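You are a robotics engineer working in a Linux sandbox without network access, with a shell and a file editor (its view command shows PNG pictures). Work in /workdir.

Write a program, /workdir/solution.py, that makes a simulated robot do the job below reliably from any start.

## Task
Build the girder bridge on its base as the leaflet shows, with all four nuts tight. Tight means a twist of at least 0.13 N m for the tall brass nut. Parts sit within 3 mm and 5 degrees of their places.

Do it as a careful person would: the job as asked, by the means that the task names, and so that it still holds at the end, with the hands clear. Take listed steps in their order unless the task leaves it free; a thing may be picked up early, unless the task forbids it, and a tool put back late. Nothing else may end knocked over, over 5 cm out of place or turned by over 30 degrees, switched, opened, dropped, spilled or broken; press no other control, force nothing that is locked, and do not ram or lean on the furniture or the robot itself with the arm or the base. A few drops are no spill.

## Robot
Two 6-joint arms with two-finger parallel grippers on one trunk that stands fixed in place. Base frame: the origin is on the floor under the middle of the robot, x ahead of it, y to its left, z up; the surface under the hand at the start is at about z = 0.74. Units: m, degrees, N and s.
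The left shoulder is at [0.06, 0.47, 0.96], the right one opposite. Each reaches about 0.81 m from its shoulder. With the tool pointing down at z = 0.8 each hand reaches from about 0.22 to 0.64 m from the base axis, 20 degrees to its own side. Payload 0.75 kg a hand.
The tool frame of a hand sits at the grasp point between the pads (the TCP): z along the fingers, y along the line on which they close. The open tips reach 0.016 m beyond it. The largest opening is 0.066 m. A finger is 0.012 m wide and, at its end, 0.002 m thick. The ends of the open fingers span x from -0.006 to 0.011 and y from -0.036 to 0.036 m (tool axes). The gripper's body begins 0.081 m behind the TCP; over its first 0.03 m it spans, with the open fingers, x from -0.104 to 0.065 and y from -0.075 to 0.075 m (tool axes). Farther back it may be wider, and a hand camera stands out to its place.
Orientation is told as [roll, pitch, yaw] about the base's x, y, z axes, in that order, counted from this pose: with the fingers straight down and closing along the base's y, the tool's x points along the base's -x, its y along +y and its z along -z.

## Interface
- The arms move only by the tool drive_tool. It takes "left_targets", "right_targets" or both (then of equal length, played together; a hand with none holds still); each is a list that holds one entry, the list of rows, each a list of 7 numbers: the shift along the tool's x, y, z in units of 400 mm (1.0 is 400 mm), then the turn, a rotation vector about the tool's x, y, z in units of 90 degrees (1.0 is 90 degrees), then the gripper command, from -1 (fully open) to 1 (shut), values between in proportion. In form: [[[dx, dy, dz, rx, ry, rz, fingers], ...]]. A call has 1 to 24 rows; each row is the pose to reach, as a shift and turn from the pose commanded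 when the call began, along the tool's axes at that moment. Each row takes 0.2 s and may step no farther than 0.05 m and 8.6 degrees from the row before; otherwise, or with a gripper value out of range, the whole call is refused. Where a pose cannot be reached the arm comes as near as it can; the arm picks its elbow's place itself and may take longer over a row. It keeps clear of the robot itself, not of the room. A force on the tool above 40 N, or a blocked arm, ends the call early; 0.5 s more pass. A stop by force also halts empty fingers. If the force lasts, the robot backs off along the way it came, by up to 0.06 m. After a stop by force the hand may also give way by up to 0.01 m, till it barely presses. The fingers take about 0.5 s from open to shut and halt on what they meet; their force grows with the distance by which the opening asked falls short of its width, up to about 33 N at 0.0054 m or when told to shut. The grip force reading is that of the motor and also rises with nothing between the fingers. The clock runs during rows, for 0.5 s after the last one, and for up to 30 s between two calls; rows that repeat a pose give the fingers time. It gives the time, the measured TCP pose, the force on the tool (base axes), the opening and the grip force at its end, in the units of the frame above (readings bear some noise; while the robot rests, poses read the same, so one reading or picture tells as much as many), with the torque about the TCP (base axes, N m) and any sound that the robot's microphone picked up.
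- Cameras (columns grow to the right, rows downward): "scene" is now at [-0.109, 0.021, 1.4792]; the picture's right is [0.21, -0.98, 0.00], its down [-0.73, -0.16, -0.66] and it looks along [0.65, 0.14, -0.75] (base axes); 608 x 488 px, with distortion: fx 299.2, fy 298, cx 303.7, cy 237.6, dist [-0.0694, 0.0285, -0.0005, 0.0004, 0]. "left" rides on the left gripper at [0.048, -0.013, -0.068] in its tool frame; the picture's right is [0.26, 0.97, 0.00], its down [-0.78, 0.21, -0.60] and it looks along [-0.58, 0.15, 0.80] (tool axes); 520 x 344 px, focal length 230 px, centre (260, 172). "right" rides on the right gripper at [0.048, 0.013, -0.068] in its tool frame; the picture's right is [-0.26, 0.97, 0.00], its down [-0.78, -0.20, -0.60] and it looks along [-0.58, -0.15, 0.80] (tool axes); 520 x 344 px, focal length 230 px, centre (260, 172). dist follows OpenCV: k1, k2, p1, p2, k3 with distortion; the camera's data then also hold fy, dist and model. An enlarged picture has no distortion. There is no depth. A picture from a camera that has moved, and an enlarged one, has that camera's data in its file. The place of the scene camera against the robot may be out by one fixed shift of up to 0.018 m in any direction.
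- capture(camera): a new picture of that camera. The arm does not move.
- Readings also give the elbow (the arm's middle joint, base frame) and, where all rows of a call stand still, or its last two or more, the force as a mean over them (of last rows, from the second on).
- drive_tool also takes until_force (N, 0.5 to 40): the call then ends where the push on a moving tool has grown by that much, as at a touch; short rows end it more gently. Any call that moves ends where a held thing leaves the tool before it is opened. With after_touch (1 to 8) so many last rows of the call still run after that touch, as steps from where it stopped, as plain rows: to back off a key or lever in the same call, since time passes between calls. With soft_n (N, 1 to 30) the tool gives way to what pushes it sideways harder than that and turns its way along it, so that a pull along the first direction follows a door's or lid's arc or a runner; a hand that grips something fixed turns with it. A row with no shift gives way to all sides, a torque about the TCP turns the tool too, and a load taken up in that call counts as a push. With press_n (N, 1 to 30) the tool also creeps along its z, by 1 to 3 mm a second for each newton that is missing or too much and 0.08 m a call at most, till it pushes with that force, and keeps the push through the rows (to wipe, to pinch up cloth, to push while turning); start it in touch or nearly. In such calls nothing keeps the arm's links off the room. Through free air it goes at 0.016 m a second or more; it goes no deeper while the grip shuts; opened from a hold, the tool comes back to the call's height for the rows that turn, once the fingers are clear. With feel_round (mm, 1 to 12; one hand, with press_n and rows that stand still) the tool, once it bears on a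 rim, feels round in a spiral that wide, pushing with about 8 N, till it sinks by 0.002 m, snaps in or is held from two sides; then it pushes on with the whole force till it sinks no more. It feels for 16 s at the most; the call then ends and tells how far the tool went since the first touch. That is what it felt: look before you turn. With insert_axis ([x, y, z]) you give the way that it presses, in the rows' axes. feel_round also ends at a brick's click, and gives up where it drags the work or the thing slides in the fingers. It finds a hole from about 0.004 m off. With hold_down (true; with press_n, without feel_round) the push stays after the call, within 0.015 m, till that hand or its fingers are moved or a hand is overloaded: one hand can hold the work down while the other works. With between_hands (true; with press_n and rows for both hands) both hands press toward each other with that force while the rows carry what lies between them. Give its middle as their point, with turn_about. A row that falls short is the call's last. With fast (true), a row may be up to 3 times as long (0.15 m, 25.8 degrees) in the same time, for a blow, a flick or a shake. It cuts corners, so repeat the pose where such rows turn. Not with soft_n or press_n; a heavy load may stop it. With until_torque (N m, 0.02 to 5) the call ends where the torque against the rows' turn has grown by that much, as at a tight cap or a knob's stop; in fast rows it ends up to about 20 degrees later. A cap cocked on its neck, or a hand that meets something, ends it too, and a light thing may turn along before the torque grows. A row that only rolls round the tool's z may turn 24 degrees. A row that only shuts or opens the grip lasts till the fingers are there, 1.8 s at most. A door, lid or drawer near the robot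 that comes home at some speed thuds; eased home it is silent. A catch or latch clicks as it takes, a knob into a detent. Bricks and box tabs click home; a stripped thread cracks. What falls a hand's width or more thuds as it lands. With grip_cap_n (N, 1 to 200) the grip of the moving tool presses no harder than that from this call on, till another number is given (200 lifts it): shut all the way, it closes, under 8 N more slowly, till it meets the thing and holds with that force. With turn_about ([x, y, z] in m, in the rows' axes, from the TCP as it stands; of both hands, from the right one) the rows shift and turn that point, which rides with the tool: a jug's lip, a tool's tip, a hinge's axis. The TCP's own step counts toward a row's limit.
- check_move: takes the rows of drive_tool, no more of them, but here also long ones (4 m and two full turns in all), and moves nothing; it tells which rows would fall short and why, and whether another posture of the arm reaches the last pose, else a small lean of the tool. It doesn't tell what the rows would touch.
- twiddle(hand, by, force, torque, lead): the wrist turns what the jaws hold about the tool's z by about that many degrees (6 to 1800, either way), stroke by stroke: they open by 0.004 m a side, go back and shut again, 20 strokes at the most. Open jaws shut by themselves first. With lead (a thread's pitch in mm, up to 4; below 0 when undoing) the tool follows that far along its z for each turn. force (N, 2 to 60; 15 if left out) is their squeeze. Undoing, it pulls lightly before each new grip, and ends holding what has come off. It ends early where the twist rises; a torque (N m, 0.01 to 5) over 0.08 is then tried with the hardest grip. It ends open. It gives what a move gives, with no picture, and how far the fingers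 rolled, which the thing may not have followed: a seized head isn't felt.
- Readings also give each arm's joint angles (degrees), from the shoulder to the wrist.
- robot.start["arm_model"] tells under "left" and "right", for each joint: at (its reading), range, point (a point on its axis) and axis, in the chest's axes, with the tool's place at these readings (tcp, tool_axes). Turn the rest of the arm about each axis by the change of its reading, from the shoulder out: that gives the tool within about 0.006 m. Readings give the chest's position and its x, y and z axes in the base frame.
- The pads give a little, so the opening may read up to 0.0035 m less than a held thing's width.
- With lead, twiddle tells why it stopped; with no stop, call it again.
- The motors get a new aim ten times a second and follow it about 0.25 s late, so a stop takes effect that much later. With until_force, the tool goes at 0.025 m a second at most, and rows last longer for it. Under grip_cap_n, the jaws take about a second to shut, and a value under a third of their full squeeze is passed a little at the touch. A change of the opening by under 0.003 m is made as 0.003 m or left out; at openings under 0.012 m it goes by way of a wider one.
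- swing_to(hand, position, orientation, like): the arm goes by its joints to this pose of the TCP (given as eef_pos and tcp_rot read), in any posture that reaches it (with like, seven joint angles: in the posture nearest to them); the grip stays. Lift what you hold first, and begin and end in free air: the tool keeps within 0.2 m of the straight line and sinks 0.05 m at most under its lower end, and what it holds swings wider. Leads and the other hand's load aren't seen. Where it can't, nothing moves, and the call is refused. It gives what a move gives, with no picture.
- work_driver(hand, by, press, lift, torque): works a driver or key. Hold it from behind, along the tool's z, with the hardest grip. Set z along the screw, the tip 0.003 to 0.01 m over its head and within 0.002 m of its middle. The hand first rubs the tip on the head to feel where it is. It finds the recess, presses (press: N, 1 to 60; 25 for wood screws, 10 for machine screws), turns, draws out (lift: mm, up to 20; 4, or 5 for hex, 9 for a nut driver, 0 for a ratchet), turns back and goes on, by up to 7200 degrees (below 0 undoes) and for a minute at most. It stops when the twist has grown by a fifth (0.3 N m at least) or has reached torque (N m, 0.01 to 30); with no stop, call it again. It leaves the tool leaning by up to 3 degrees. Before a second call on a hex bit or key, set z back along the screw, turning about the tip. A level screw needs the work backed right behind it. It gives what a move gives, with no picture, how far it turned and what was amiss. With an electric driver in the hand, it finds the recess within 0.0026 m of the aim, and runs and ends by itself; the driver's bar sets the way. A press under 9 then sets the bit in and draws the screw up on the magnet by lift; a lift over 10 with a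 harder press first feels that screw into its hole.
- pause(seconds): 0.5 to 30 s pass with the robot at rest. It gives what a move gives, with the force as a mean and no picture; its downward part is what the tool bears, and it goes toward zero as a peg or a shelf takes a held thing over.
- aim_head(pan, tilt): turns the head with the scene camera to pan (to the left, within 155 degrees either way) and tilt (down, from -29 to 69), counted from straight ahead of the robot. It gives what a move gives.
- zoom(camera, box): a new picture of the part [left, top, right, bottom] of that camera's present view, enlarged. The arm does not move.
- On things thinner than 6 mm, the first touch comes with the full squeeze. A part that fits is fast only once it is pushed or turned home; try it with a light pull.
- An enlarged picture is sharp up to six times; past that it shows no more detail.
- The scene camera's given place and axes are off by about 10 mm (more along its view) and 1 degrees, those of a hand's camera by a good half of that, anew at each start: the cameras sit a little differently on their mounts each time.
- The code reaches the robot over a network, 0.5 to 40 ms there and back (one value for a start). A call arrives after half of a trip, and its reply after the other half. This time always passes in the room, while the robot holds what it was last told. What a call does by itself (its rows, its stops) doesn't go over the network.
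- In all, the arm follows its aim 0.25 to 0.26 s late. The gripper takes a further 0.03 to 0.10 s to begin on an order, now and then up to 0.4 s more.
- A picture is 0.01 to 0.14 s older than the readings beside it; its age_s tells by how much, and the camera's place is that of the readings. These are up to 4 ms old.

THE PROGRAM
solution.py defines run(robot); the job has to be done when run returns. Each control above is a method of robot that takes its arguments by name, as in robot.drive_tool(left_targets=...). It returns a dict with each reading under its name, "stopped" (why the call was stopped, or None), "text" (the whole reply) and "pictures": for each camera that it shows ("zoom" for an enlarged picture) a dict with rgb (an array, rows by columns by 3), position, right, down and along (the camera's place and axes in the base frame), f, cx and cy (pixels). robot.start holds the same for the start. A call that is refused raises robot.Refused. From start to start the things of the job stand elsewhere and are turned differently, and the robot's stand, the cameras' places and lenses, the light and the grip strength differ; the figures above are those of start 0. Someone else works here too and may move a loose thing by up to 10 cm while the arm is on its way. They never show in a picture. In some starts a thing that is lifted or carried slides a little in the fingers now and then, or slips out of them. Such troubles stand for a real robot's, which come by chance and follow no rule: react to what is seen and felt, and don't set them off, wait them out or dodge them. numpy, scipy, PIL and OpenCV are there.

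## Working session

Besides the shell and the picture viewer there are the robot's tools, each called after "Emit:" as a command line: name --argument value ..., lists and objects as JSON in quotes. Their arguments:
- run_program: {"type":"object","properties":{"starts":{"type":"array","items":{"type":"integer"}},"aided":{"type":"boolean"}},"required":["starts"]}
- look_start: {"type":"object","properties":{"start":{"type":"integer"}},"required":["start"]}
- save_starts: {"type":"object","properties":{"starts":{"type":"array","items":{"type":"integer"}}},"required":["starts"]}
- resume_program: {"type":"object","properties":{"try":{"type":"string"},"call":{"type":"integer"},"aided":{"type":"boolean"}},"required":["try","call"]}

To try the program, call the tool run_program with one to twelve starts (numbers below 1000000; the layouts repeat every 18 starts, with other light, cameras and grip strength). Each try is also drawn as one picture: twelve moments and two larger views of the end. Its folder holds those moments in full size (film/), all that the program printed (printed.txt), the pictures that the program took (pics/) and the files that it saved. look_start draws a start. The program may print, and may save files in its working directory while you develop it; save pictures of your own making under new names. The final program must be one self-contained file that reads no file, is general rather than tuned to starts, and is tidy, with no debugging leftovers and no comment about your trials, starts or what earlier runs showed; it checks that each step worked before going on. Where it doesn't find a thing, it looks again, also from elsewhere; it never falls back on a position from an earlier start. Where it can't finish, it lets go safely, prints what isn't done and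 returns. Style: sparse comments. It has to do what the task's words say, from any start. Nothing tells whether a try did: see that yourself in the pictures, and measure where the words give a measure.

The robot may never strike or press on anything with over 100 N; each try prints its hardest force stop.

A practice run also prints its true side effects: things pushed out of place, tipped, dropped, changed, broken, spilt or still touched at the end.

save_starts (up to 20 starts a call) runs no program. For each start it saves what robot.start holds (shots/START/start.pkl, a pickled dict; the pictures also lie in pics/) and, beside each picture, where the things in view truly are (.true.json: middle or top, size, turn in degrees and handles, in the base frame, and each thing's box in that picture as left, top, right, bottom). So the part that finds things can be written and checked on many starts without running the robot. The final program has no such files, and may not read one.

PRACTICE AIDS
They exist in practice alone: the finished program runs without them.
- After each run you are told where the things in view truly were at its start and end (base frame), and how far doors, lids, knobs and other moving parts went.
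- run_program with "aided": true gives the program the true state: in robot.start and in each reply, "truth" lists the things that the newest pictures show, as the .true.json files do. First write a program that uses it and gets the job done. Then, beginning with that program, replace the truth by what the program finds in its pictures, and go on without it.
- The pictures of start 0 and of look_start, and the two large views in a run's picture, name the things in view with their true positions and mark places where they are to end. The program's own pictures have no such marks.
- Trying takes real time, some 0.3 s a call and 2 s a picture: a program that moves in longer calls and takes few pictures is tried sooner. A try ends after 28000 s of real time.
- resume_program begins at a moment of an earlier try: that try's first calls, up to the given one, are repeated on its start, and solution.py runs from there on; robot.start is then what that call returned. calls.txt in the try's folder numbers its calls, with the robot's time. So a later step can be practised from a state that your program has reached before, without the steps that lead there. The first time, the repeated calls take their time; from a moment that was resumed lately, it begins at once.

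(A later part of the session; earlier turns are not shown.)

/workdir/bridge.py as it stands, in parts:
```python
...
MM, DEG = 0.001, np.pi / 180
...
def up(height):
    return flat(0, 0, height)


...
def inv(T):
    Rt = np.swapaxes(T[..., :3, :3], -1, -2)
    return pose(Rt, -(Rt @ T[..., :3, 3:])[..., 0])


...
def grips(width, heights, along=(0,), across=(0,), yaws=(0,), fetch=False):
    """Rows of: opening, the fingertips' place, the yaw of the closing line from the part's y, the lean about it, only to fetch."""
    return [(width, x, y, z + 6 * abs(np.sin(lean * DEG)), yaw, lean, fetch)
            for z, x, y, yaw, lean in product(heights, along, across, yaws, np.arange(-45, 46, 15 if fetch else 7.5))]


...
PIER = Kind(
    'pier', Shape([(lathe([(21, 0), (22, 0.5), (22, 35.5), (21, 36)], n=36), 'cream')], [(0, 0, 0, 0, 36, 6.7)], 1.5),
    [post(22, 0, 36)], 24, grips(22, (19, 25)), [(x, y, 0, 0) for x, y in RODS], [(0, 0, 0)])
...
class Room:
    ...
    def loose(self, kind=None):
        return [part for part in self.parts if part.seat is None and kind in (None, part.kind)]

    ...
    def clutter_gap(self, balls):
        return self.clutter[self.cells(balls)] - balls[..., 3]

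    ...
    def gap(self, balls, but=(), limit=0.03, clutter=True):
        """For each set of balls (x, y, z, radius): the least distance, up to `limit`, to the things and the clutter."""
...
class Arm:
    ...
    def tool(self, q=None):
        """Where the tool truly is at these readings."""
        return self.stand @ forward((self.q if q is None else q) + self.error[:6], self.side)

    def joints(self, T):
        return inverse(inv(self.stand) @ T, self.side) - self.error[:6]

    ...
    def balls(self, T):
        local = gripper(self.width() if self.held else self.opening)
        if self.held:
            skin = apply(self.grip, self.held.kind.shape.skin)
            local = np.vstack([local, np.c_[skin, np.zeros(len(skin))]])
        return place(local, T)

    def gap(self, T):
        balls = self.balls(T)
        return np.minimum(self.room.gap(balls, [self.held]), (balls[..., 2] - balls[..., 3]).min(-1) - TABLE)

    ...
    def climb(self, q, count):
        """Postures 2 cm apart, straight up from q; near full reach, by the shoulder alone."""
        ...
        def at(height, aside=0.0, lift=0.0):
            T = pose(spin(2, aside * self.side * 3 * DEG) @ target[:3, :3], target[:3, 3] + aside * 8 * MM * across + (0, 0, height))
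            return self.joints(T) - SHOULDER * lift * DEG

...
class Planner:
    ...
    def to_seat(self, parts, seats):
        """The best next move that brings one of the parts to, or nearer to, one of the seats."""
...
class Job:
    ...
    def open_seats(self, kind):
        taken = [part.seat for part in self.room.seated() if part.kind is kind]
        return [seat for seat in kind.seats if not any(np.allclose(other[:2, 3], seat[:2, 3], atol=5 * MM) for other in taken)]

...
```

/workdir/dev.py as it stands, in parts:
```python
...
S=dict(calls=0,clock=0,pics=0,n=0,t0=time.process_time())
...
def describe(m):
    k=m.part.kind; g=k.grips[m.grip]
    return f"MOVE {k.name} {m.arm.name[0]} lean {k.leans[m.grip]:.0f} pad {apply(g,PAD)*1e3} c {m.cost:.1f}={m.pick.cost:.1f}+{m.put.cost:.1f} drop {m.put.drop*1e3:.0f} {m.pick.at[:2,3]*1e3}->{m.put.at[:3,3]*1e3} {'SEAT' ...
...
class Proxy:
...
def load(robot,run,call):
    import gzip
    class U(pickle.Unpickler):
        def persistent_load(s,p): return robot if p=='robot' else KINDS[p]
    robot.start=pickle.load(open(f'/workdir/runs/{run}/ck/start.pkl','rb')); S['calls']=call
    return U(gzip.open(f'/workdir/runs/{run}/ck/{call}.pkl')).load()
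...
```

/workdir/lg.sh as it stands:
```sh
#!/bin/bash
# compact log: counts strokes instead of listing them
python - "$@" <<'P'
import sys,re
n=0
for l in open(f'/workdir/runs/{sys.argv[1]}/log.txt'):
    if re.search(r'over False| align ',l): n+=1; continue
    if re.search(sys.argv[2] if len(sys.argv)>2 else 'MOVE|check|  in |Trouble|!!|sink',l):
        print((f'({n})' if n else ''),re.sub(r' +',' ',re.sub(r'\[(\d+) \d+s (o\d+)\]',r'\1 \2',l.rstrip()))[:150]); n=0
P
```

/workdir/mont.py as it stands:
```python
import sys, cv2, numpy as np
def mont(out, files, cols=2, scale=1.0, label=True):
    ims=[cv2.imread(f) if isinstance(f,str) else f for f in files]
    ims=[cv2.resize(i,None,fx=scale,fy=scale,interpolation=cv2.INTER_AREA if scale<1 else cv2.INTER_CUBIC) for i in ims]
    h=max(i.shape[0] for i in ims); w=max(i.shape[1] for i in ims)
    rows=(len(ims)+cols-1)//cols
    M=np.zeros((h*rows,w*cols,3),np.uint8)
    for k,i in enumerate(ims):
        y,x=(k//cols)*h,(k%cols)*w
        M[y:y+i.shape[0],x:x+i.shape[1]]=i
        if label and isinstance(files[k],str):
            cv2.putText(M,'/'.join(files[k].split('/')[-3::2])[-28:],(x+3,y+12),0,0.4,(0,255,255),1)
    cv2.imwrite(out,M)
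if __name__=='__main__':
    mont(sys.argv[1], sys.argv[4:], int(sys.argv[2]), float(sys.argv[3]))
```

Emit:
run_program --starts '[1,2,3,4,5,6,7,8]'

```text
start 1: the program ran to its end; ended at 458 s after 373 calls; force stops 0; side effects: none; picture: runs/034_start1/film.png
truly, at the start (base frame, m): bridge base middle [0.543, -0.115, 0.798], turned -85.0 degrees; cream pier middle [0.573, 0.189, 0.758], turned -136.0 degrees; cream pier middle [0.627, 0.18, 0.758], turned -126.0 degrees; cream pier middle [0.63, 0.082, 0.758], turned -1.0 degrees; cream pier middle [0.665, 0.285, 0.758], turned 13.0 degrees; green cross girder middle [0.553, 0.096, 0.75], turned -144.0 degrees; green cross girder middle [0.397, 0.104, 0.75], turned 5.0 degrees; blue bridge deck middle [0.418, -0.07, 0.746], turned -88.0 degrees; red side truss middle [0.338, -0.086, 0.77], turned -90.0 degrees; red side truss middle [0.292, -0.135, 0.77], turned -92.0 degrees; yellow top tie middle [0.384, 0.288, 0.746], turned -43.0 degrees; yellow top tie middle [0.476, 0.195, 0.746], turned 152.0 degrees; yellow top tie middle [0.276, 0.286, 0.746], turned 102.0 degrees; yellow top tie middle [0.507, 0.293, 0.746], turned 44.0 degrees; tall brass nut middle [0.65, -0.357, 0.745], turned -58.0 degrees; tall brass nut middle [0.6, -0.334, 0.745], turned 54.0 degrees
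truly, at the end (base frame, m): bridge base middle [0.55, -0.123, 0.798], turned -88.0 degrees; cream pier middle [0.585, -0.021, 0.81], turned 114.0 degrees; cream pier middle [0.515, -0.226, 0.774], turned 176.0 degrees; cream pier middle [0.585, -0.02, 0.774], turned 25.0 degrees; cream pier middle [0.508, -0.023, 0.774], turned -29.0 degrees; green cross girder middle [0.553, 0.096, 0.75], turned -144.0 degrees; green cross girder middle [0.397, 0.104, 0.75], turned 5.0 degrees; blue bridge deck middle [0.418, -0.07, 0.746], turned -88.0 degrees; red side truss middle [0.338, -0.086, 0.77], turned -90.0 degrees; red side truss middle [0.292, -0.135, 0.77], turned -92.0 degrees; yellow top tie middle [0.384, 0.288, 0.746], turned -43.0 degrees; yellow top tie middle [0.476, 0.195, 0.746], turned 152.0 degrees; yellow top tie middle [0.276, 0.286, 0.746], turned 102.0 degrees; yellow top tie middle [0.507, 0.293, 0.746], turned 44.0 degrees; tall brass nut middle [0.506, -0.341, 0.745], turned -105.0 degrees; tall brass nut middle [0.65, -0.357, 0.745], turned -58.0 degrees
Setback: the left arm was stopped: stopped in row 4 (left hand): the held thing left the tool; the commanded pose is now the measured one.
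Setback: the pier is not where it was.
Setback: there is no way to bring a pier to its seat.
Setback: there is no way to bring a pier to its seat.
Setback: there is no way to bring a pier to its seat.
Setback: there is no way to bring a pier to its seat.
Setback: there is no way to bring a pier to its seat.
Setback: there is no way to bring a pier to its seat.
Setback: there is no way to bring a pier to its seat.
Not done: 1 pier(s) not in place; 2 girder(s) not in place; 1 deck(s) not in place; 2 truss(s) not in place; 4 tie(s) not in place; 4 nut(s) not in place.

start 2: the program ran to its end; ended at 490 s after 346 calls; force stops 0; side effects: bridge rest was pushed out of place; picture: runs/034_start2/film.png
truly, at the start (base frame, m): bridge base middle [0.53, 0.003, 0.798], turned -86.0 degrees; cream pier middle [0.507, 0.34, 0.758], turned 27.0 degrees; cream pier middle [0.712, 0.279, 0.758], turned -150.0 degrees; cream pier middle [0.555, 0.358, 0.758], turned 76.0 degrees; cream pier middle [0.616, 0.174, 0.758], turned -89.0 degrees; green cross girder middle [0.543, 0.25, 0.75], turned 169.0 degrees; green cross girder middle [0.314, 0.324, 0.75], turned 79.0 degrees; blue bridge deck middle [0.413, 0.025, 0.746], turned -90.0 degrees; red side truss middle [0.35, -0.029, 0.77], turned -91.0 degrees; red side truss middle [0.294, -0.033, 0.77], turned 77.0 degrees; yellow top tie middle [0.722, 0.353, 0.746], turned -152.0 degrees; yellow top tie middle [0.392, 0.217, 0.746], turned -120.0 degrees; yellow top tie middle [0.374, 0.376, 0.746], turned 82.0 degrees; yellow top tie middle [0.439, 0.338, 0.746], turned -82.0 degrees; tall brass nut middle [0.613, -0.219, 0.745], turned 134.0 degrees; tall brass nut middle [0.589, -0.176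, 0.745], turned -55.0 degrees
truly, at the end (base frame, m): bridge base middle [0.466, -0.092, 0.798], turned -83.0 degrees; cream pier middle [0.417, 0.004, 0.774], turned 0.0 degrees; cream pier middle [0.44, -0.197, 0.774], turned -176.0 degrees; cream pier middle [0.492, 0.014, 0.774], turned 83.0 degrees; cream pier middle [0.593, -0.049, 0.75], turned -118.0 degrees; green cross girder middle [0.543, 0.25, 0.75], turned 169.0 degrees; green cross girder middle [0.314, 0.324, 0.75], turned 79.0 degrees; blue bridge deck middle [0.37, 0.018, 0.746], turned -84.0 degrees; red side truss middle [0.34, -0.03, 0.77], turned -85.0 degrees; red side truss middle [0.294, -0.033, 0.77], turned 77.0 degrees; yellow top tie middle [0.722, 0.353, 0.746], turned -152.0 degrees; yellow top tie middle [0.392, 0.217, 0.746], turned -120.0 degrees; yellow top tie middle [0.374, 0.376, 0.746], turned 82.0 degrees; yellow top tie middle [0.439, 0.338, 0.746], turned -82.0 degrees; tall brass nut middle [0.613, -0.219, 0.745], turned 134.0 degrees; tall brass nut middle [0.589, -0.176, 0.745], turned -55.0 degrees
Setback: the pier is not where it was.
Setback: the pier is not where it was.
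Setback: the pier is not where it was.
Setback: the pier is not where it was.
Setback: the pier is not where it was.
Setback: the pier is not where it was.
Setback: the pier is not where it was.
Setback: the pier is not where it was.
Not done: 1 pier(s) not in place; 2 girder(s) not in place; 1 deck(s) not in place; 2 truss(s) not in place; 4 tie(s) not in place; 4 nut(s) not in place.

start 3: the program ran to its end; ended at 1002 s after 818 calls; force stops 0; side effects: bridge nut3 is still touched; picture: runs/034_start3/film.png
truly, at the start (base frame, m): bridge base middle [0.519, -0.295, 0.798], turned -88.0 degrees; cream pier middle [0.312, 0.099, 0.758], turned -18.0 degrees; cream pier middle [0.515, 0.086, 0.758], turned -169.0 degrees; cream pier middle [0.685, 0.135, 0.758], turned 159.0 degrees; cream pier middle [0.536, -0.043, 0.758], turned -101.0 degrees; green cross girder middle [0.565, -0.099, 0.75], turned -173.0 degrees; green cross girder middle [0.604, 0.057, 0.75], turned -3.0 degrees; blue bridge deck middle [0.413, -0.275, 0.746], turned -90.0 degrees; red side truss middle [0.356, -0.275, 0.77], turned -87.0 degrees; red side truss middle [0.318, -0.253, 0.77], turned -91.0 degrees; yellow top tie middle [0.307, -0.062, 0.746], turned -89.0 degrees; yellow top tie middle [0.41, -0.094, 0.746], turned -159.0 degrees; yellow top tie middle [0.395, 0.098, 0.746], turned -13.0 degrees; yellow top tie middle [0.433, -0.002, 0.746], turned -83.0 degrees; tall brass nut middle [0.6, -0.535, 0.745], turned -149.0 degrees; tall brass nut middle [0.633, -0.364, 0.745], turned 18.0 degrees
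truly, at the end (base frame, m): bridge base middle [0.518, -0.295, 0.798], turned -88.0 degrees; cream pier middle [0.483, -0.398, 0.774], turned -4.0 degrees; cream pier middle [0.477, -0.195, 0.774], turned -120.0 degrees; green cross girder middle [0.522, -0.397, 0.792], turned -178.0 degrees; green cross girder middle [0.515, -0.193, 0.792], turned -178.0 degrees; blue bridge deck middle [0.519, -0.295, 0.799], turned -88.0 degrees; red side truss middle [0.556, -0.294, 0.824], turned -88.0 degrees; red side truss middle [0.48, -0.297, 0.824], turned -88.0 degrees; yellow top tie middle [0.519, -0.329, 0.851], turned -178.0 degrees; yellow top tie middle [0.521, -0.397, 0.851], turned -178.0 degrees; yellow top tie middle [0.515, -0.193, 0.851], turned -178.0 degrees; yellow top tie middle [0.517, -0.261, 0.851], turned -178.0 degrees; tall brass nut middle [0.45, -0.139, 0.745], turned -89.0 degrees; tall brass nut middle [0.633, -0.364, 0.745], turned 18.0 degrees; tall brass nut middle [0.656, -0.228, 0.745], turned -15.0 degrees; tall brass nut middle [0.275, -0.464, 1.033], turned 28.0 degrees
Setback: the pier is not where it was.
Setback: the nut is not to be seen in the fingers.
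Setback: the nut is not to be seen in the fingers.
Setback: a pose is out of reach.
Setback: a pose is out of reach.
Setback: the nut is not to be seen in the fingers.
Setback: the nut is not to be seen in the fingers.
Setback: the nut is not to be seen in the fingers.
Setback: the nut is not to be seen in the fingers.
Setback: the nut is not to be seen in the fingers.
Not done: 4 nut(s) not in place.

start 4: the program ran to its end; ended at 621 s after 532 calls; force stops 0; side effects: none; picture: runs/034_start4/film.png
truly, at the start (base frame, m): bridge base middle [0.526, -0.085, 0.798], turned -88.0 degrees; cream pier middle [0.443, 0.324, 0.758], turned 146.0 degrees; cream pier middle [0.635, 0.165, 0.758], turned 15.0 degrees; cream pier middle [0.596, 0.115, 0.758], turned -149.0 degrees; cream pier middle [0.595, 0.232, 0.758], turned 56.0 degrees; green cross girder middle [0.314, 0.052, 0.75], turned 165.0 degrees; green cross girder middle [0.356, 0.122, 0.75], turned 10.0 degrees; blue bridge deck middle [0.413, -0.048, 0.746], turned -90.0 degrees; red side truss middle [0.342, -0.123, 0.77], turned -86.0 degrees; red side truss middle [0.281, -0.199, 0.77], turned -92.0 degrees; yellow top tie middle [0.31, 0.28, 0.746], turned 25.0 degrees; yellow top tie middle [0.52, 0.163, 0.746], turned 71.0 degrees; yellow top tie middle [0.406, 0.212, 0.746], turned -84.0 degrees; yellow top tie middle [0.457, 0.214, 0.746], turned -104.0 degrees; tall brass nut middle [0.63, -0.168, 0.745], turned -59.0 degrees; tall brass nut middle [0.632, -0.114, 0.745], turned -174.0 degrees
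truly, at the end (base frame, m): bridge base middle [0.398, -0.064, 0.798], turned -77.0 degrees; cream pier middle [0.383, -0.172, 0.774], turned 79.0 degrees; cream pier middle [0.458, -0.155, 0.774], turned 18.0 degrees; cream pier middle [0.413, 0.043, 0.774], turned -164.0 degrees; cream pier middle [0.338, 0.026, 0.774], turned 35.0 degrees; green cross girder middle [0.419, -0.163, 0.792], turned -167.0 degrees; green cross girder middle [0.374, 0.035, 0.792], turned -167.0 degrees; blue bridge deck middle [0.397, -0.064, 0.799], turned -77.0 degrees; red side truss middle [0.336, -0.123, 0.77], turned -82.0 degrees; red side truss middle [0.36, -0.073, 0.824], turned -77.0 degrees; yellow top tie middle [0.31, 0.28, 0.746], turned 25.0 degrees; yellow top tie middle [0.52, 0.163, 0.746], turned 71.0 degrees; yellow top tie middle [0.406, 0.212, 0.746], turned -84.0 degrees; yellow top tie middle [0.457, 0.214, 0.746], turned -104.0 degrees; tall brass nut middle [0.63, -0.168, 0.745], turned -59.0 degrees; tall brass nut middle [0.632, -0.114, 0.745], turned -174.0 degrees
Setback: there is no way to bring a truss to its seat.
Setback: the base is not to be seen clearly.
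Setback: the base is not to be seen clearly.
Setback: the base is not to be seen clearly.
Setback: the base is not to be seen clearly.
Setback: the base is not to be seen clearly.
Setback: the base is not to be seen clearly.
Setback: the base is not to be seen clearly.
Not done: 1 truss(s) not in place; 4 tie(s) not in place; 4 nut(s) not in place; the base not back in its place.

start 5: the program ran to its end; ended at 580 s after 540 calls; force stops 0; side effects: none; picture: runs/034_start5/film.png
truly, at the start (base frame, m): bridge base middle [0.528, -0.025, 0.798], turned -90.0 degrees; cream pier middle [0.661, 0.278, 0.758], turned 22.0 degrees; cream pier middle [0.653, -0.042, 0.758], turned -174.0 degrees; cream pier middle [0.285, 0.135, 0.758], turned 174.0 degrees; cream pier middle [0.59, 0.27, 0.758], turned 177.0 degrees; green cross girder middle [0.591, 0.15, 0.75], turned 169.0 degrees; green cross girder middle [0.42, 0.143, 0.75], turned -2.0 degrees; blue bridge deck middle [0.414, -0.036, 0.746], turned -85.0 degrees; red side truss middle [0.348, -0.03, 0.77], turned -88.0 degrees; red side truss middle [0.302, -0.034, 0.77], turned -91.0 degrees; yellow top tie middle [0.326, 0.222, 0.746], turned -36.0 degrees; yellow top tie middle [0.314, 0.335, 0.746], turned -54.0 degrees; yellow top tie middle [0.458, 0.25, 0.746], turned -53.0 degrees; yellow top tie middle [0.669, 0.376, 0.746], turned 38.0 degrees; tall brass nut middle [0.56, -0.221, 0.745], turned -174.0 degrees; tall brass nut middle [0.517, -0.193, 0.745], turned -129.0 degrees
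truly, at the end (base frame, m): bridge base middle [0.399, -0.023, 0.798], turned -92.0 degrees; cream pier middle [0.44, 0.078, 0.774], turned -34.0 degrees; cream pier middle [0.434, -0.125, 0.774], turned -96.0 degrees; cream pier middle [0.364, 0.08, 0.774], turned -174.0 degrees; cream pier middle [0.358, -0.123, 0.774], turned -128.0 degrees; green cross girder middle [0.396, -0.124, 0.792], turned 178.0 degrees; green cross girder middle [0.402, 0.079, 0.792], turned -2.0 degrees; blue bridge deck middle [0.4, -0.022, 0.799], turned -92.0 degrees; red side truss middle [0.334, -0.03, 0.77], turned -92.0 degrees; red side truss middle [0.36, -0.021, 0.824], turned -92.0 degrees; yellow top tie middle [0.326, 0.222, 0.746], turned -36.0 degrees; yellow top tie middle [0.314, 0.335, 0.746], turned -54.0 degrees; yellow top tie middle [0.458, 0.25, 0.746], turned -53.0 degrees; yellow top tie middle [0.669, 0.376, 0.746], turned 38.0 degrees; tall brass nut middle [0.56, -0.221, 0.745], turned -174.0 degrees; tall brass nut middle [0.517, -0.193, 0.745], turned -129.0 degrees
Setback: there is no way to bring a truss to its seat.
Setback: the base is not to be seen clearly.
Setback: the base is not to be seen clearly.
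Setback: the base is not to be seen clearly.
Setback: the base is not to be seen clearly.
Setback: the base is not to be seen clearly.
Setback: the base is not to be seen clearly.
Setback: the base is not to be seen clearly.
Not done: 1 truss(s) not in place; 4 tie(s) not in place; 4 nut(s) not in place; the base not back in its place.

start 6: the program ran to its end; ended at 749 s after 599 calls; force stops 0; side effects: none; picture: runs/034_start6/film.png
truly, at the start (base frame, m): bridge base middle [0.528, 0.075, 0.798], turned -90.0 degrees; cream pier middle [0.634, 0.145, 0.758], turned -102.0 degrees; cream pier middle [0.501, 0.333, 0.758], turned 171.0 degrees; cream pier middle [0.634, 0.24, 0.758], turned 43.0 degrees; cream pier middle [0.58, 0.259, 0.758], turned 35.0 degrees; green cross girder middle [0.384, 0.251, 0.75], turned -5.0 degrees; green cross girder middle [0.722, 0.425, 0.75], turned 123.0 degrees; blue bridge deck middle [0.42, 0.079, 0.746], turned -89.0 degrees; red side truss middle [0.34, 0.057, 0.77], turned -90.0 degrees; red side truss middle [0.288, 0.084, 0.77], turned -84.0 degrees; yellow top tie middle [0.413, 0.373, 0.746], turned -103.0 degrees; yellow top tie middle [0.32, 0.347, 0.746], turned -114.0 degrees; yellow top tie middle [0.599, 0.344, 0.746], turned -62.0 degrees; yellow top tie middle [0.396, 0.459, 0.746], turned 4.0 degrees; tall brass nut middle [0.585, -0.205, 0.745], turned -128.0 degrees; tall brass nut middle [0.569, -0.123, 0.745], turned -180.0 degrees
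truly, at the end (base frame, m): bridge base middle [0.529, 0.069, 0.798], turned -93.0 degrees; cream pier middle [0.561, -0.035, 0.774], turned -113.0 degrees; cream pier middle [0.497, 0.172, 0.774], turned 154.0 degrees; cream pier middle [0.485, -0.031, 0.774], turned 40.0 degrees; green cross girder middle [0.535, 0.17, 0.792], turned -3.0 degrees; green cross girder middle [0.461, 0.199, 0.756], turned 99.0 degrees; blue bridge deck middle [0.42, 0.079, 0.746], turned -89.0 degrees; red side truss middle [0.34, 0.057, 0.77], turned -90.0 degrees; red side truss middle [0.288, 0.084, 0.77], turned -84.0 degrees; yellow top tie middle [0.413, 0.373, 0.746], turned -103.0 degrees; yellow top tie middle [0.32, 0.347, 0.746], turned -114.0 degrees; yellow top tie middle [0.599, 0.344, 0.746], turned -62.0 degrees; yellow top tie middle [0.396, 0.459, 0.746], turned 4.0 degrees; tall brass nut middle [0.585, -0.205, 0.745], turned -128.0 degrees; tall brass nut middle [0.569, -0.123, 0.745], turned -180.0 degrees; tall brass nut middle [0.505, -0.163, 0.745], turned -89.0 degrees
Setback: the pier is not where it was.
Setback: a pose is out of reach.
Setback: the base is not where it was.
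Setback: the left arm was stopped: stopped in row 20 (left hand): the held thing left the tool; the commanded pose is now the measured one.
Setback: the fingers shut on 10 mm, which is no girder.
Setback: the girder is not where it was.
Setback: no girder is to be found.
Setback: the girder is not where it was.
Setback: no girder is to be found.
Not done: 1 girder(s) not in place; 1 deck(s) not in place; 2 truss(s) not in place; 4 tie(s) not in place; 4 nut(s) not in place.

start 7: the program ran to its end; ended at 640 s after 571 calls; force stops 0; side effects: none; picture: runs/034_start7/film.png
truly, at the start (base frame, m): bridge base middle [0.565, -0.08, 0.798], turned -90.0 degrees; cream pier middle [0.664, -0.044, 0.758], turned 57.0 degrees; cream pier middle [0.355, 0.037, 0.758], turned -165.0 degrees; cream pier middle [0.668, 0.219, 0.758], turned -24.0 degrees; cream pier middle [0.598, 0.269, 0.758], turned 62.0 degrees; green cross girder middle [0.569, 0.123, 0.75], turned -127.0 degrees; green cross girder middle [0.706, 0.313, 0.75], turned -91.0 degrees; blue bridge deck middle [0.453, -0.175, 0.746], turned -92.0 degrees; red side truss middle [0.387, -0.148, 0.77], turned -88.0 degrees; red side truss middle [0.334, -0.117, 0.77], turned -85.0 degrees; yellow top tie middle [0.34, 0.151, 0.746], turned 97.0 degrees; yellow top tie middle [0.472, 0.22, 0.746], turned -77.0 degrees; yellow top tie middle [0.387, 0.259, 0.746], turned 158.0 degrees; yellow top tie middle [0.438, 0.025, 0.746], turned 19.0 degrees; tall brass nut middle [0.654, -0.101, 0.745], turned -144.0 degrees; tall brass nut middle [0.594, -0.25, 0.745], turned 69.0 degrees
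truly, at the end (base frame, m): bridge base middle [0.409, -0.158, 0.798], turned -91.0 degrees; cream pier middle [0.37, -0.259, 0.774], turned 166.0 degrees; cream pier middle [0.372, -0.056, 0.774], turned 32.0 degrees; green cross girder middle [0.407, -0.26, 0.792], turned 179.0 degrees; green cross girder middle [0.41, -0.057, 0.792], turned 179.0 degrees; blue bridge deck middle [0.408, -0.159, 0.799], turned 89.0 degrees; red side truss middle [0.344, -0.152, 0.77], turned -91.0 degrees; red side truss middle [0.326, -0.117, 0.77], turned -90.0 degrees; yellow top tie middle [0.34, 0.151, 0.746], turned 97.0 degrees; yellow top tie middle [0.472, 0.22, 0.746], turned -77.0 degrees; yellow top tie middle [0.387, 0.259, 0.746], turned 158.0 degrees; yellow top tie middle [0.433, 0.096, 0.746], turned -45.0 degrees; tall brass nut middle [0.654, -0.101, 0.745], turned -144.0 degrees; tall brass nut middle [0.67, -0.168, 0.745], turned 95.0 degrees; tall brass nut middle [0.603, -0.326, 0.745], turned 158.0 degrees; engine frame middle [0.403, 0.635, 0.785], turned -90.0 degrees
Setback: the left arm was stopped: stopped in row 20 (left hand): the held thing left the tool; the commanded pose is now the measured one.
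Setback: the deck does not sit right.
Setback: the base is not to be seen.
Setback: the base is not to be seen.
Setback: the base is not to be seen.
Setback: the base is not to be seen.
Setback: the base is not to be seen.
Setback: the base is not to be seen.
Setback: the base is not to be seen.
Not done: 1 deck(s) not in place; 2 truss(s) not in place; 4 tie(s) not in place; 4 nut(s) not in place; the base not back in its place.

start 8: the program ran to its end; ended at 308 s after 299 calls; force stops 0; side effects: none; picture: runs/034_start8/film.png
truly, at the start (base frame, m): bridge base middle [0.528, -0.025, 0.798], turned -90.0 degrees; cream pier middle [0.656, 0.227, 0.758], turned 11.0 degrees; cream pier middle [0.686, 0.291, 0.758], turned 19.0 degrees; cream pier middle [0.371, 0.26, 0.758], turned 129.0 degrees; cream pier middle [0.615, 0.053, 0.758], turned 88.0 degrees; green cross girder middle [0.568, 0.17, 0.75], turned 142.0 degrees; green cross girder middle [0.391, 0.189, 0.75], turned 8.0 degrees; blue bridge deck middle [0.426, -0.024, 0.746], turned -90.0 degrees; red side truss middle [0.346, 0.009, 0.77], turned -86.0 degrees; red side truss middle [0.282, 0.006, 0.77], turned -92.0 degrees; yellow top tie middle [0.296, 0.258, 0.746], turned -102.0 degrees; yellow top tie middle [0.391, 0.328, 0.746], turned 147.0 degrees; yellow top tie middle [0.617, 0.316, 0.746], turned -134.0 degrees; yellow top tie middle [0.502, 0.28, 0.746], turned 158.0 degrees; tall brass nut middle [0.516, -0.268, 0.745], turned 167.0 degrees; tall brass nut middle [0.578, -0.254, 0.745], turned -109.0 degrees
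truly, at the end (base frame, m): bridge base middle [0.527, -0.025, 0.798], turned -90.0 degrees; cream pier middle [0.488, -0.127, 0.774], turned -83.0 degrees; cream pier middle [0.566, 0.076, 0.774], turned -35.0 degrees; cream pier middle [0.49, 0.077, 0.774], turned 112.0 degrees; cream pier middle [0.615, 0.053, 0.758], turned 88.0 degrees; green cross girder middle [0.568, 0.17, 0.75], turned 142.0 degrees; green cross girder middle [0.391, 0.189, 0.75], turned 8.0 degrees; blue bridge deck middle [0.426, -0.024, 0.746], turned -90.0 degrees; red side truss middle [0.346, 0.009, 0.77], turned -86.0 degrees; red side truss middle [0.282, 0.006, 0.77], turned -92.0 degrees; yellow top tie middle [0.296, 0.258, 0.746], turned -102.0 degrees; yellow top tie middle [0.391, 0.328, 0.746], turned 147.0 degrees; yellow top tie middle [0.617, 0.316, 0.746], turned -134.0 degrees; yellow top tie middle [0.502, 0.28, 0.746], turned 158.0 degrees; tall brass nut middle [0.516, -0.268, 0.745], turned 167.0 degrees; tall brass nut middle [0.61, -0.11, 0.745], turned 102.0 degrees
Setback: there is no way to bring a pier to its seat.
Setback: there is no way to bring a pier to its seat.
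Setback: there is no way to bring a pier to its seat.
Setback: there is no way to bring a pier to its seat.
Setback: there is no way to bring a pier to its seat.
Setback: there is no way to bring a pier to its seat.
Setback: there is no way to bring a pier to its seat.
Setback: there is no way to bring a pier to its seat.
Not done: 1 pier(s) not in place; 2 girder(s) not in place; 1 deck(s) not in place; 2 truss(s) not in place; 4 tie(s) not in place; 4 nut(s) not in place.
```

```bash
cd /workdir
./lg.sh 034_start1 'MOVE|check|  in |TROUBLE|!!|calib|survey|set down|END' | head -42 | cut -c1-140
```

```text
 10 o0 survey [ 543.5 -134.4] -85.86 missing [0, 0, 0, 0, 0, 0]
 41 o0 calibrated [0.3, -0.5, -0.4, -3.4, -0.8, 0.7] [ 9.3 -10.3 -0. 0.4 0.5 -2.1] [-2.4 3. -2.4 -0.8 0.2 0.1] missing [0, 0, 0, 0, 0, 0]
 77 o0 calibrated [-0.3, -0.2, -0.1, 2.5, -0.2, 0.5] [ -7.5 -10.3 0.8 0.1 0.3 -1.8] [-4.7 -2.8 -2.7 -0.1 -0.8 -0.2] missing [0, 0, 0, 0, 0, 
 77 o0 MOVE pier l lean -22 pad [-2.3 0. 20.3] c 0.9=0.0+0.2 drop 0 [673.4 263.3]->[498.2 -35.8 755.6] SEAT
(3) 103 o8 in 0.13 -12.91 88.09 0.48
 112 o10 in 0.40 -100.50 0.50 0.19
 117 o12 check 0.99 [ 0.4 0.1 0.2 0.1 0.2 -0. ]
 117 o12 MOVE pier l lean -38 pad [-2. 0. 21.1] c 2.0=0.1+0.0 drop 0 [635.1 61.4]->[574.1 -30.4 755.6] SEAT
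(5) 145 o22 in 0.87 -11.01 89.99 2.97
 150 o22 !! drive_tool stopped in row 4 (left hand): the held thing left the tool; the commanded pose is now the measured one ['stopped in r
 150 o22 TROUBLE the left arm was stopped: stopped in row 4 (left hand): the held thing left the tool; the commanded pose is now the measure
 164 o22 survey [ 547.5 -142.4] -88.56 missing [1, 0, 0, 0, 0, 0]
 164 o22 MOVE pier l lean -45 pad [-1.8 0. 21.5] c 3.4=0.4+0.2 drop 0 [580.1 169.2]->[583.1 -39.9 755.6] SEAT
(6) 194 o48 in 1.51 -13.66 87.34 6.23
(4) 211 o54 in 5.17 -0.03 100.97 1.51
(2) 222 o58 in 0.91 -15.90 85.10 3.94
 231 o60 in 0.35 -64.62 36.38 0.57
 236 o62 check 0.68 [-0.3 0.2 0.3 0.2 0.2 0. ]
 236 o62 MOVE pier l lean -15 pad [-2.4 0. 19.9] c 1.4=0.0+0.0 drop 0 [634.2 159.1]->[310. 40. 740.]
(2) 257 o66 set down 1.02 [-0.9 1.2 0.3 0.2 -0.3 -0.2]
 260 o67 MOVE pier r lean 0 pad [-2.5 0. 19. ] c 0.0=0.0+0.0 drop 0 [310.6 41.2]->[ 513.5 -245. 755.6] SEAT
(8) 294 o78 in 0.17 -11.55 89.45 0.14
 303 o80 in 0.28 -100.21 0.79 0.43
 308 o82 check 0.98 [-0.2 0.1 0.6 -0.4 -0.2 0. ]
 311 o84 MOVE pier l lean -30 pad [-2.2 0. 20.8] c 2.7=0.1+0.4 drop 0 [613.7 29.6]->[325. 40. 740.]
 316 o85 TROUBLE the pier is not where it was ridge.py", line 1393, in grasp
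 325 o85 survey [ 550.9 -143. ] -89.30 missing [0, 0, 0, 0, 0, 0]
 325 o85 TROUBLE there is no way to bring a pier to its seat bridge.py", line 1818, in step
 333 o85 survey [ 550.9 -142.9] -89.29 missing [0, 0, 0, 0, 0, 0]
 333 o85 TROUBLE there is no way to bring a pier to its seat bridge.py", line 1818, in step
 341 o85 survey [ 550.9 -142.9] -89.29 missing [0, 0, 0, 0, 0, 0]
 341 o85 TROUBLE there is no way to bring a pier to its seat bridge.py", line 1818, in step
 349 o85 survey [ 550.9 -142.9] -89.29 missing [0, 0, 0, 0, 0, 0]
 349 o85 TROUBLE there is no way to bring a pier to its seat bridge.py", line 1818, in step
 357 o85 survey [ 550.9 -142.9] -89.29 missing [0, 0, 0, 0, 0, 0]
 357 o85 TROUBLE there is no way to bring a pier to its seat bridge.py", line 1818, in step
 365 o85 survey [ 550.9 -142.9] -89.30 missing [0, 0, 0, 0, 0, 0]
 365 o85 TROUBLE there is no way to bring a pier to its seat bridge.py", line 1818, in step
 373 o85 survey [ 550.9 -142.9] -89.29 missing [0, 0, 0, 0, 0, 0]
 373 o85 TROUBLE there is no way to bring a pier to its seat bridge.py", line 1818, in step
 373 o85 END cpu 55.22 MB 420.20
```

```bash
cd /workdir && ./lg.sh 034_start2 'MOVE|check|  in |TROUBLE|!!|survey|set down|END|sink' | head -44 | cut -c1-140
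```

```text
 10 o0 survey [530.4 -8.9] -86.58 missing [0, 0, 0, 0, 0, 0]
 78 o0 MOVE pier l lean 0 pad [-2.5 0. 19. ] c 0.0=0.0+0.0 drop 0 [510.9 328.5]->[486.3 90.2 755.6] SEAT
(5) 103 o7 sink -0.56 -0.18 [2.3, -1.4, 2.7]
 106 o9 in 0.66 -11.77 89.23 0.03
 111 o9 sink 0.23 0.69 [6.9, -6.5, 7.4]
 114 o11 in 0.31 -101.21 -0.21 0.23
 119 o13 check 0.94 [ 0.3 -0. 0.3 -0.2 0.1 -0. ]
 119 o13 MOVE pier l lean -15 pad [-2.4 0. 19.9] c 0.3=0.0+0.0 drop 0 [559.1 345.9]->[562.3 94.8 755.6] SEAT
(3) 140 o19 sink -0.02 -1.29 [-0.9, 0.0, 2.2]
 143 o21 in 0.34 -10.89 90.11 0.34
 148 o21 sink 0.80 -0.46 [2.9, -2.4, 3.0]
 151 o23 in 0.60 -100.30 0.70 0.76
 156 o25 check 0.98 [0.1 0.6 0.7 0.2 0.1 0. ]
 156 o25 MOVE pier l lean -45 pad [-1.8 0. 21.5] c 3.1=0.3+0.1 drop 0 [715.3 265.3]->[ 498.6 -112.8 755.6] SEAT
(4) 181 o32 sink 0.25 1.88 [1.5, -3.3, 2.6]
 184 o34 in 0.37 -10.85 90.15 0.26
 196 o34 sink 0.93 7.82 [-8.4, 8.5, 10.0]
 199 o36 in 0.77 -100.62 0.38 0.22
 204 o38 check 0.99 [ 0.5 0.4 0.3 0. -0.2 -0. ]
 204 o38 MOVE pier l lean -22 pad [-2.3 0. 20.3] c 2.2=0.1+0.0 drop 0 [618.6 161.3]->[513.7 8.7 755.6]
 208 o39 TROUBLE the pier is not where it was ridge.py", line 1393, in grasp
 217 o39 survey [530. -10.6] -86.92 missing [0, 0, 0, 0, 0, 0]
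 217 o39 MOVE pier l lean -45 pad [-1.8 0. 21.5] c 8.6=4.4+0.2 drop 0 [630.3 64.5]->[562.1 -48.9 755.6]
(2) 238 o45 set down 17.19 [ 1.2 0.9 16.6 -0. -0.9 0.1]
 241 o46 TROUBLE the pier is not where it was ge.py", line 1501, in set_down
 250 o46 survey [ 466.3 -103.1] -84.11 missing [1, 0, 0, 0, 0, 0]
 256 o49 MOVE pier r lean -30 pad [-2.2 0. 20.8] c 5.5=4.0+0.3 drop 0 [589.5 -52.5]->[ 514.6 -200.3 755.6] SEAT
 260 o50 TROUBLE the pier is not where it was ridge.py", line 1393, in grasp
 269 o50 survey [ 466.3 -103.1] -84.12 missing [1, 0, 0, 0, 0, 0]
 272 o51 MOVE pier r lean -22 pad [-2.3 0. 20.3] c 6.9=6.1+0.1 drop 0 [587. -57.8]->[ 514.6 -200.3 755.6] SEAT
 276 o52 TROUBLE the pier is not where it was ridge.py", line 1393, in grasp
 285 o52 survey [ 466.3 -103.1] -84.12 missing [1, 0, 0, 0, 0, 0]
 291 o54 MOVE pier r lean 30 pad [-2.2 0. 23.2] c 8.5=7.1+0.2 drop 0 [586.7 -58.5]->[ 514.6 -200.3 755.6] SEAT
 296 o55 TROUBLE the pier is not where it was ridge.py", line 1393, in grasp
 306 o55 survey [ 466.3 -103.1] -84.12 missing [1, 0, 0, 0, 0, 0]
 309 o57 MOVE pier r lean -38 pad [-2. 0. 21.1] c 9.5=7.1+0.5 drop 0 [585. -59.8]->[ 514.6 -200.3 755.6] SEAT
 313 o58 TROUBLE the pier is not where it was ridge.py", line 1393, in grasp
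 322 o58 survey [ 466.3 -103.1] -84.12 missing [1, 0, 0, 0, 0, 0]
 325 o59 MOVE pier r lean 38 pad [-2. 0. 24.2] c 10.8=8.7+0.2 drop 0 [584.6 -60. ]->[ 514.6 -200.3 755.6] SEAT
 329 o60 TROUBLE the pier is not where it was ridge.py", line 1393, in grasp
 338 o60 survey [ 466.3 -103.1] -84.12 missing [1, 0, 0, 0, 0, 0]
 341 o61 MOVE pier r lean -30 pad [-2.2 0. 20.8] c 12.5=11.0+0.3 drop 0 [586.8 -57.9]->[ 514.6 -200.3 755.6] SEAT
 345 o62 TROUBLE the pier is not where it was ridge.py", line 1393, in grasp
 346 o62 END cpu 48.44 MB 415.88
```

```bash
cd /workdir && sed -n '/^\[217/,/^\[250/p' runs/034_start2/log.txt | cut -c1-150; ls runs/034_start2/film | head -20; python - <<'P'
import cv2,numpy as np
from mont import mont
ims=[cv2.imread(f'runs/034_start2/o/{n}.jpg') for n in (40,42,43,45)]
ims=[np.pad(i,((0,486-i.shape[0]),(1128-i.shape[1],0),(0,0))) if i.shape[1]<1128 else i for i in ims]
mont('v/a.png',ims,2,0.7)
P
```

```text
[217 282s o39] survey [530.  -10.6] -86.92 missing [0, 0, 0, 0, 0, 0]
[217 282s o39] CHECKPOINT  cpu 18.46
[217 282s o39] MOVE pier l lean -45 pad [-1.8  0.  21.5] c 8.6=4.4+0.2 drop 0 [630.3  64.5]->[562.1 -48.9 755.6] 
[220 294s o40] locate pier 0.99 [0.1 0.4 0.7 0.  0.  0. ]
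[220 294s o40]  align 4.51 [ 8.3 -1.1  2.1  0.1  0.9 -0.4] 44.18
[222 297s o41] locate pier 0.99 [-0.3 -0.1 -0.1  0.   0.  -0. ]
[222 297s o41]  align 0.25 [ 2.2  0.1  1.8  0.2  0.4 -0.1] 42.40
[224 300s o41]  down [ 4.2 -1.4  3.4  0.3  0.3 -0.4] [-1.4  0.1 -5.3]
[225 301s o41]  width 19.40 22.00 29.00
[228 303s o42]  inspect 0 1.00 132.50 [-1.7  0.1  0.7  0.5  0.5 -0.5] hand [ 0.4 -1.1  0.7 -0.  -0.1  0.1] 19.40
[232 308s o43]  inspect 0 1.00 124.50 [-0.   0.1  0.   0.4  0.7 -0.1] hand [ 0.5 -0.3 -0.   0.  -0.2 -0. ] 19.30
[235 311s o44]  inspect 0 0.99 126.00 [ 0.   0.  -0.   0.3  0.1  0.2] hand [ 0.7 -0.2  0.1  0.  -0.2 -0. ] 19.30
[238 314s o45]  inspect 0 0.99 129.00 [ 0.1 -0.  -0.2  0.3 -0.5  0.3] hand [ 0.4 -0.5  0.3  0.  -0.2 -0. ] 19.40
[238 314s o45]  set down 17.19 [ 1.2  0.9 16.6 -0.  -0.9  0.1]
[241 317s o46] locate pier 0.04 [-8.5 -1.3  0.1  0.  -0.   0. ]
[241 317s o46] TROUBLE the pier is not where it was ge.py", line 1501, in set_down
[241 317s o46] CHECKPOINT  cpu 19.52
[250 322s o46] survey [ 466.3 -103.1] -84.11 missing [1, 0, 0, 0, 0, 0]
00_0s.png
01_29s.png
02_49s.png
03_84s.png
04_109s.png
05_133s.png
06_174s.png
07_210s.png
08_271s.png
09_350s.png
10_410s.png
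11_490s.png
```

View /workdir/v/a.png

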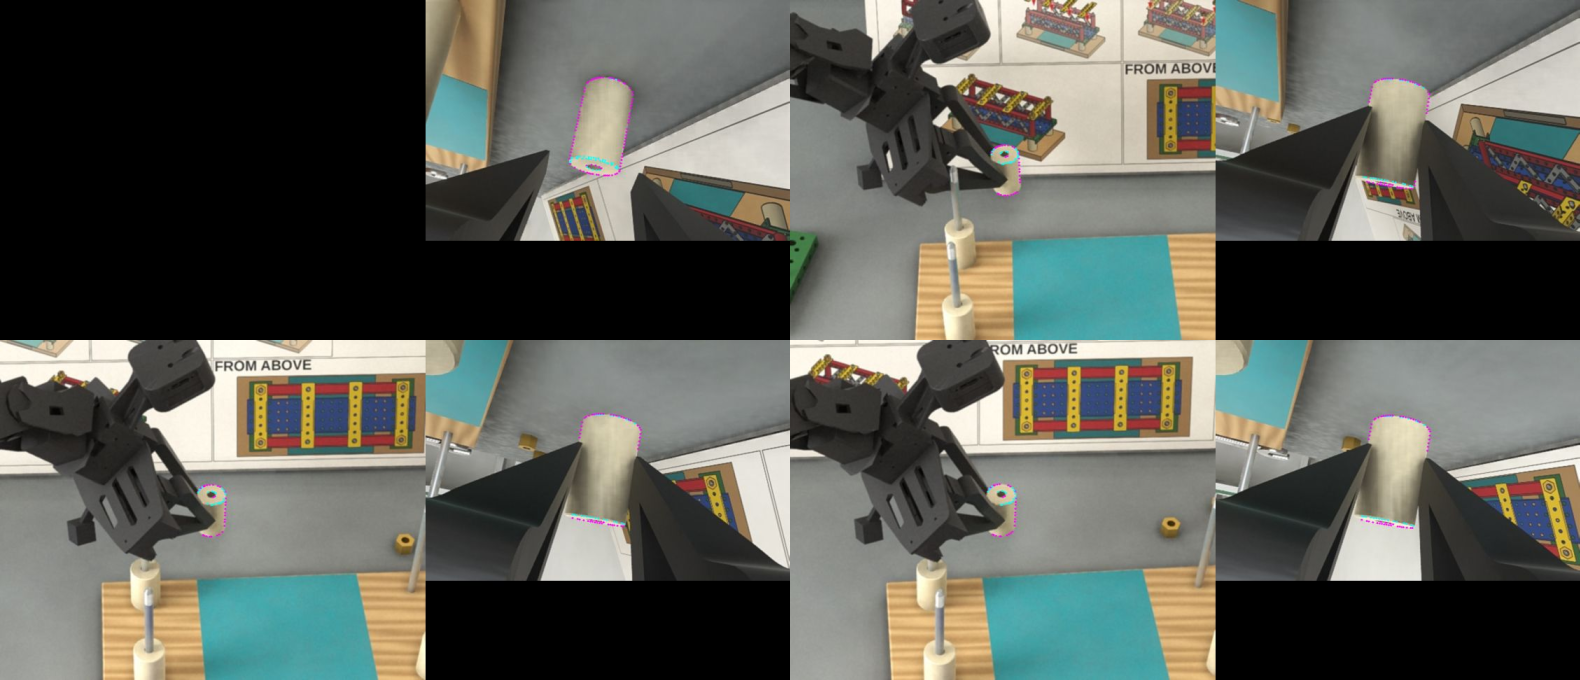

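```bash
cd /workdir && cat > off.py <<'P'
from dev import *
S['draw']=0
bridge.log=lambda *a: print(*map(fmt,a))
class R:
    Refused=KeyError
def ck(run,call):
    r=Proxy.__new__(Proxy); r.__dict__.update(r=None,Refused=KeyError); return load(r,run,call)
P
cat > t24.py <<'P'
from off import *
job=ck('034_start2',217); room=job.room; pl=job.planner
m=pl.to_seat(room.loose(PIER),job.open_seats(PIER)); print(describe(m)); arm=m.arm
arm.held=m.part; arm.grip=inv(PIER.grips[m.grip]); arm.reply=dict(arm.reply,left_grip_width=0.0194)
q0=arm.joints(up(0.025)@m.pick.at@PIER.grips[m.grip]); q1=arm.joints(up(0.022)@m.put.at@PIER.grips[m.grip])
print(q0/DEG,q1/DEG)
e=arm.climb(q0,16),arm.climb(q1,16)
for i in range(0,16,2):
    T=arm.tool(np.linspace(e[0][i],e[1][i],20)); b=arm.balls(T)
    print(i,T[0,:3,3]*1e3,'things',room.gap(b,[m.part],clutter=False).min()*1e3,'clutter',room.clutter_gap(b).min(1)[::4]*1e3)
P
python t24.py; sed -n '/^\[117 .*MOVE/,/^\[150/p' runs/034_start1/log.txt | grep -v 'locate\|base\|align' | cut -c1-140; sed -n '/^\[18[0-9] .*over True/,/^\[231/p' runs/034_start1/log.txt | grep -v 'locate\|base\|align\|over False' | cut -c1-140
```

```text
MOVE pier l lean -45 pad [-1.8  0.  21.5] c 8.6=4.4+0.2 drop 0 [630.3  64.5]->[562.1 -48.9 755.6] 
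[ 26.8  64.9  43.3  41.1  48.4 -73.3] [ 40.4  63.3  44.1  33.2  38.4 -55.3]
0 [627.4  75.4 799.6] things -13.417517766356468 clutter [-12.  -12.    4.5  20.2  40.2]
2 [627.4  75.4 839.6] things -9.580195881426334 clutter [-12.  -12.    4.5  20.2  40.2]
4 [627.4  75.4 879.6] things 30.0 clutter [-12.  -12.    4.5  20.2  40.2]
6 [627.4  75.4 919.6] things 30.0 clutter [-12.  -12.    4.5  20.2  40.2]
8 [627.7  75.2 959.1] things 30.0 clutter [-12.  -12.    4.5  22.2  40.2]
10 [626.9  75.6 998.1] things 30.0 clutter [-12.   -8.    9.5  25.9  44.6]
12 [ 624.    77.  1037.1] things 30.0 clutter [-12.   -0.7  16.3  32.   51.2]
14 [ 619.    79.4 1076. ] things 30.0 clutter [-8.   8.  23.8 40.  56.1]
[117 165s o12] MOVE pier l lean -38 pad [-2.   0.  21.1] c 2.0=0.1+0.0 drop 0 [635.1  61.4]->[574.1 -30.4 755.6] SEAT
[127 184s o15]  down [ 2.4 -1.3 -0.6  0.3  0.7 -0. ] [-2.3  0.7 -1. ]
[128 185s o15]  width 20.30 22.00 32.60
[131 187s o16]  inspect 0 1.00 100.00 [-0.4 -0.2  0.2  0.4 -0.1 -0.3] hand [ 0.4 -0.5  0.3  0.   0.  -0. ] 20.30
[136 191s o18]  inspect 0 0.97 94.50 [-0.2 -0.1  0.3 -0.   0.2 -0. ] hand [-0.1  0.   0.8  0.1 -0.   0. ] 20.00
[137 194s o18]  over False 2.09 -3.13 0.55 [-1.5 -1.5] [0.2, -0.5, -0.2, 0.0, -0.2, -0.2] 43.73
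[138 197s o18]  over False 0.98 -0.02 0.13 [ 0.7 -0.7] [0.1, -0.6, -0.3, 0.1, -0.4, -0.0] 43.55
[141 197s o20]  inspect 0 0.97 93.50 [-0.  -0.  -0.  -0.1 -0.  -0.2] hand [-0.8  0.1  0.2  0.1  0.1  0. ] 20.00
[141 197s o20]  over True 0.82 -0.62 0.39 [ 0.8 -0.2] [0.1, -0.6, -0.3, 0.1, -0.4, -0.0] 43.62
[142 199s o20]  sink 0.35 0.21 [0.3, -0.6, 3.7]
[145 199s o22]  inspect 0 0.96 99.00 [-0.   0.  -0.4  0.1  3.3  0.2] hand [-0.5  0.1 -0.2  0.   0.1 -0. ] 20.00
[145 199s o22]  in 0.87 -11.01 89.99 2.97
[150 207s o22] !! drive_tool stopped in row 4 (left hand): the held thing left the tool; the commanded pose is now the measured one ['stoppe
[189 257s o30]  over True 0.56 -0.71 0.49 [-0.4  0.3] [-0.2, -0.6, -0.7, 0.2, -0.1, -0.2] 49.08
[191 261s o30]  sink -2.46 1.36 [3.2, -3.2, 3.4]
[194 261s o48]  inspect 16 0.90 90.50 [-0.1  0.2  0.4 -0.1  6.4 -0.6] hand [-0.5  0.1  0.2  0.   0.   0. ] 20.80
[194 261s o48]  in 1.51 -13.66 87.34 6.23
[200 269s o50]  inspect 0 0.96 114.00 [ 0.4 -0.2 -1.3  0.  -1.1  0.5] hand [-0.5  0.1  0.7  0.1  0.   0.1] 20.80
[200 269s o50]  over True 1.83 -1.28 1.00 [1.7 0.7] [-0.2, -0.6, -0.4, 0.5, -0.5, -0.6] 57.88
[205 275s o52]  inspect 0 0.96 112.00 [ 0.1 -0.  -0.1  0.1 -0.1  0.2] hand [ 0.2 -0.3  0.9  0.1 -0.1  0.1] 20.80
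[205 275s o52]  over True 0.97 3.31 0.67 [0.8 0.6] [-0.2, -0.7, -0.3, 0.6, -0.5, -0.5] 57.89
[206 278s o52]  sink 11.61 9.31 [-8.6, 6.5, 6.8]
[207 280s o52]  sink 11.18 8.87 [5.7, -5.1, 6.5]
[211 283s o54]  inspect 0 1.00 108.50 [-0.1  0.2  0.5 -0.2  3.1  0. ] hand [-0.5  0.1  0.   0.   0.1  0. ] 20.80
[211 283s o54]  in 5.17 -0.03 100.97 1.51
[217 290s o56]  inspect 0 0.97 106.00 [ 0.  -0.1 -0.1 -0.2 -0.3  0.2] hand [ 0.2 -0.1 -0.1 -0.  -0.  -0. ] 20.80
[217 290s o56]  over True 0.97 3.37 0.53 [0.4 0.9] [-0.1, -0.6, -0.7, 0.1, -0.1, 0.2] 60.89
[219 295s o56]  sink -4.17 2.34 [-3.8, 2.6, 4.3]
[222 295s o58]  inspect 0 1.00 120.50 [ 0.1  0.  -0.4 -0.3  4.1 -0.1] hand [-0.4  0.2 -0.4 -0.   0.1 -0. ] 20.80
[222 295s o58]  in 0.91 -15.90 85.10 3.94
[226 301s o58]  sink 35.63 14.92 [-10.4, 9.0, 13.3]
[227 303s o58]  sink 34.68 13.97 [5.7, -3.2, 6.1]
```

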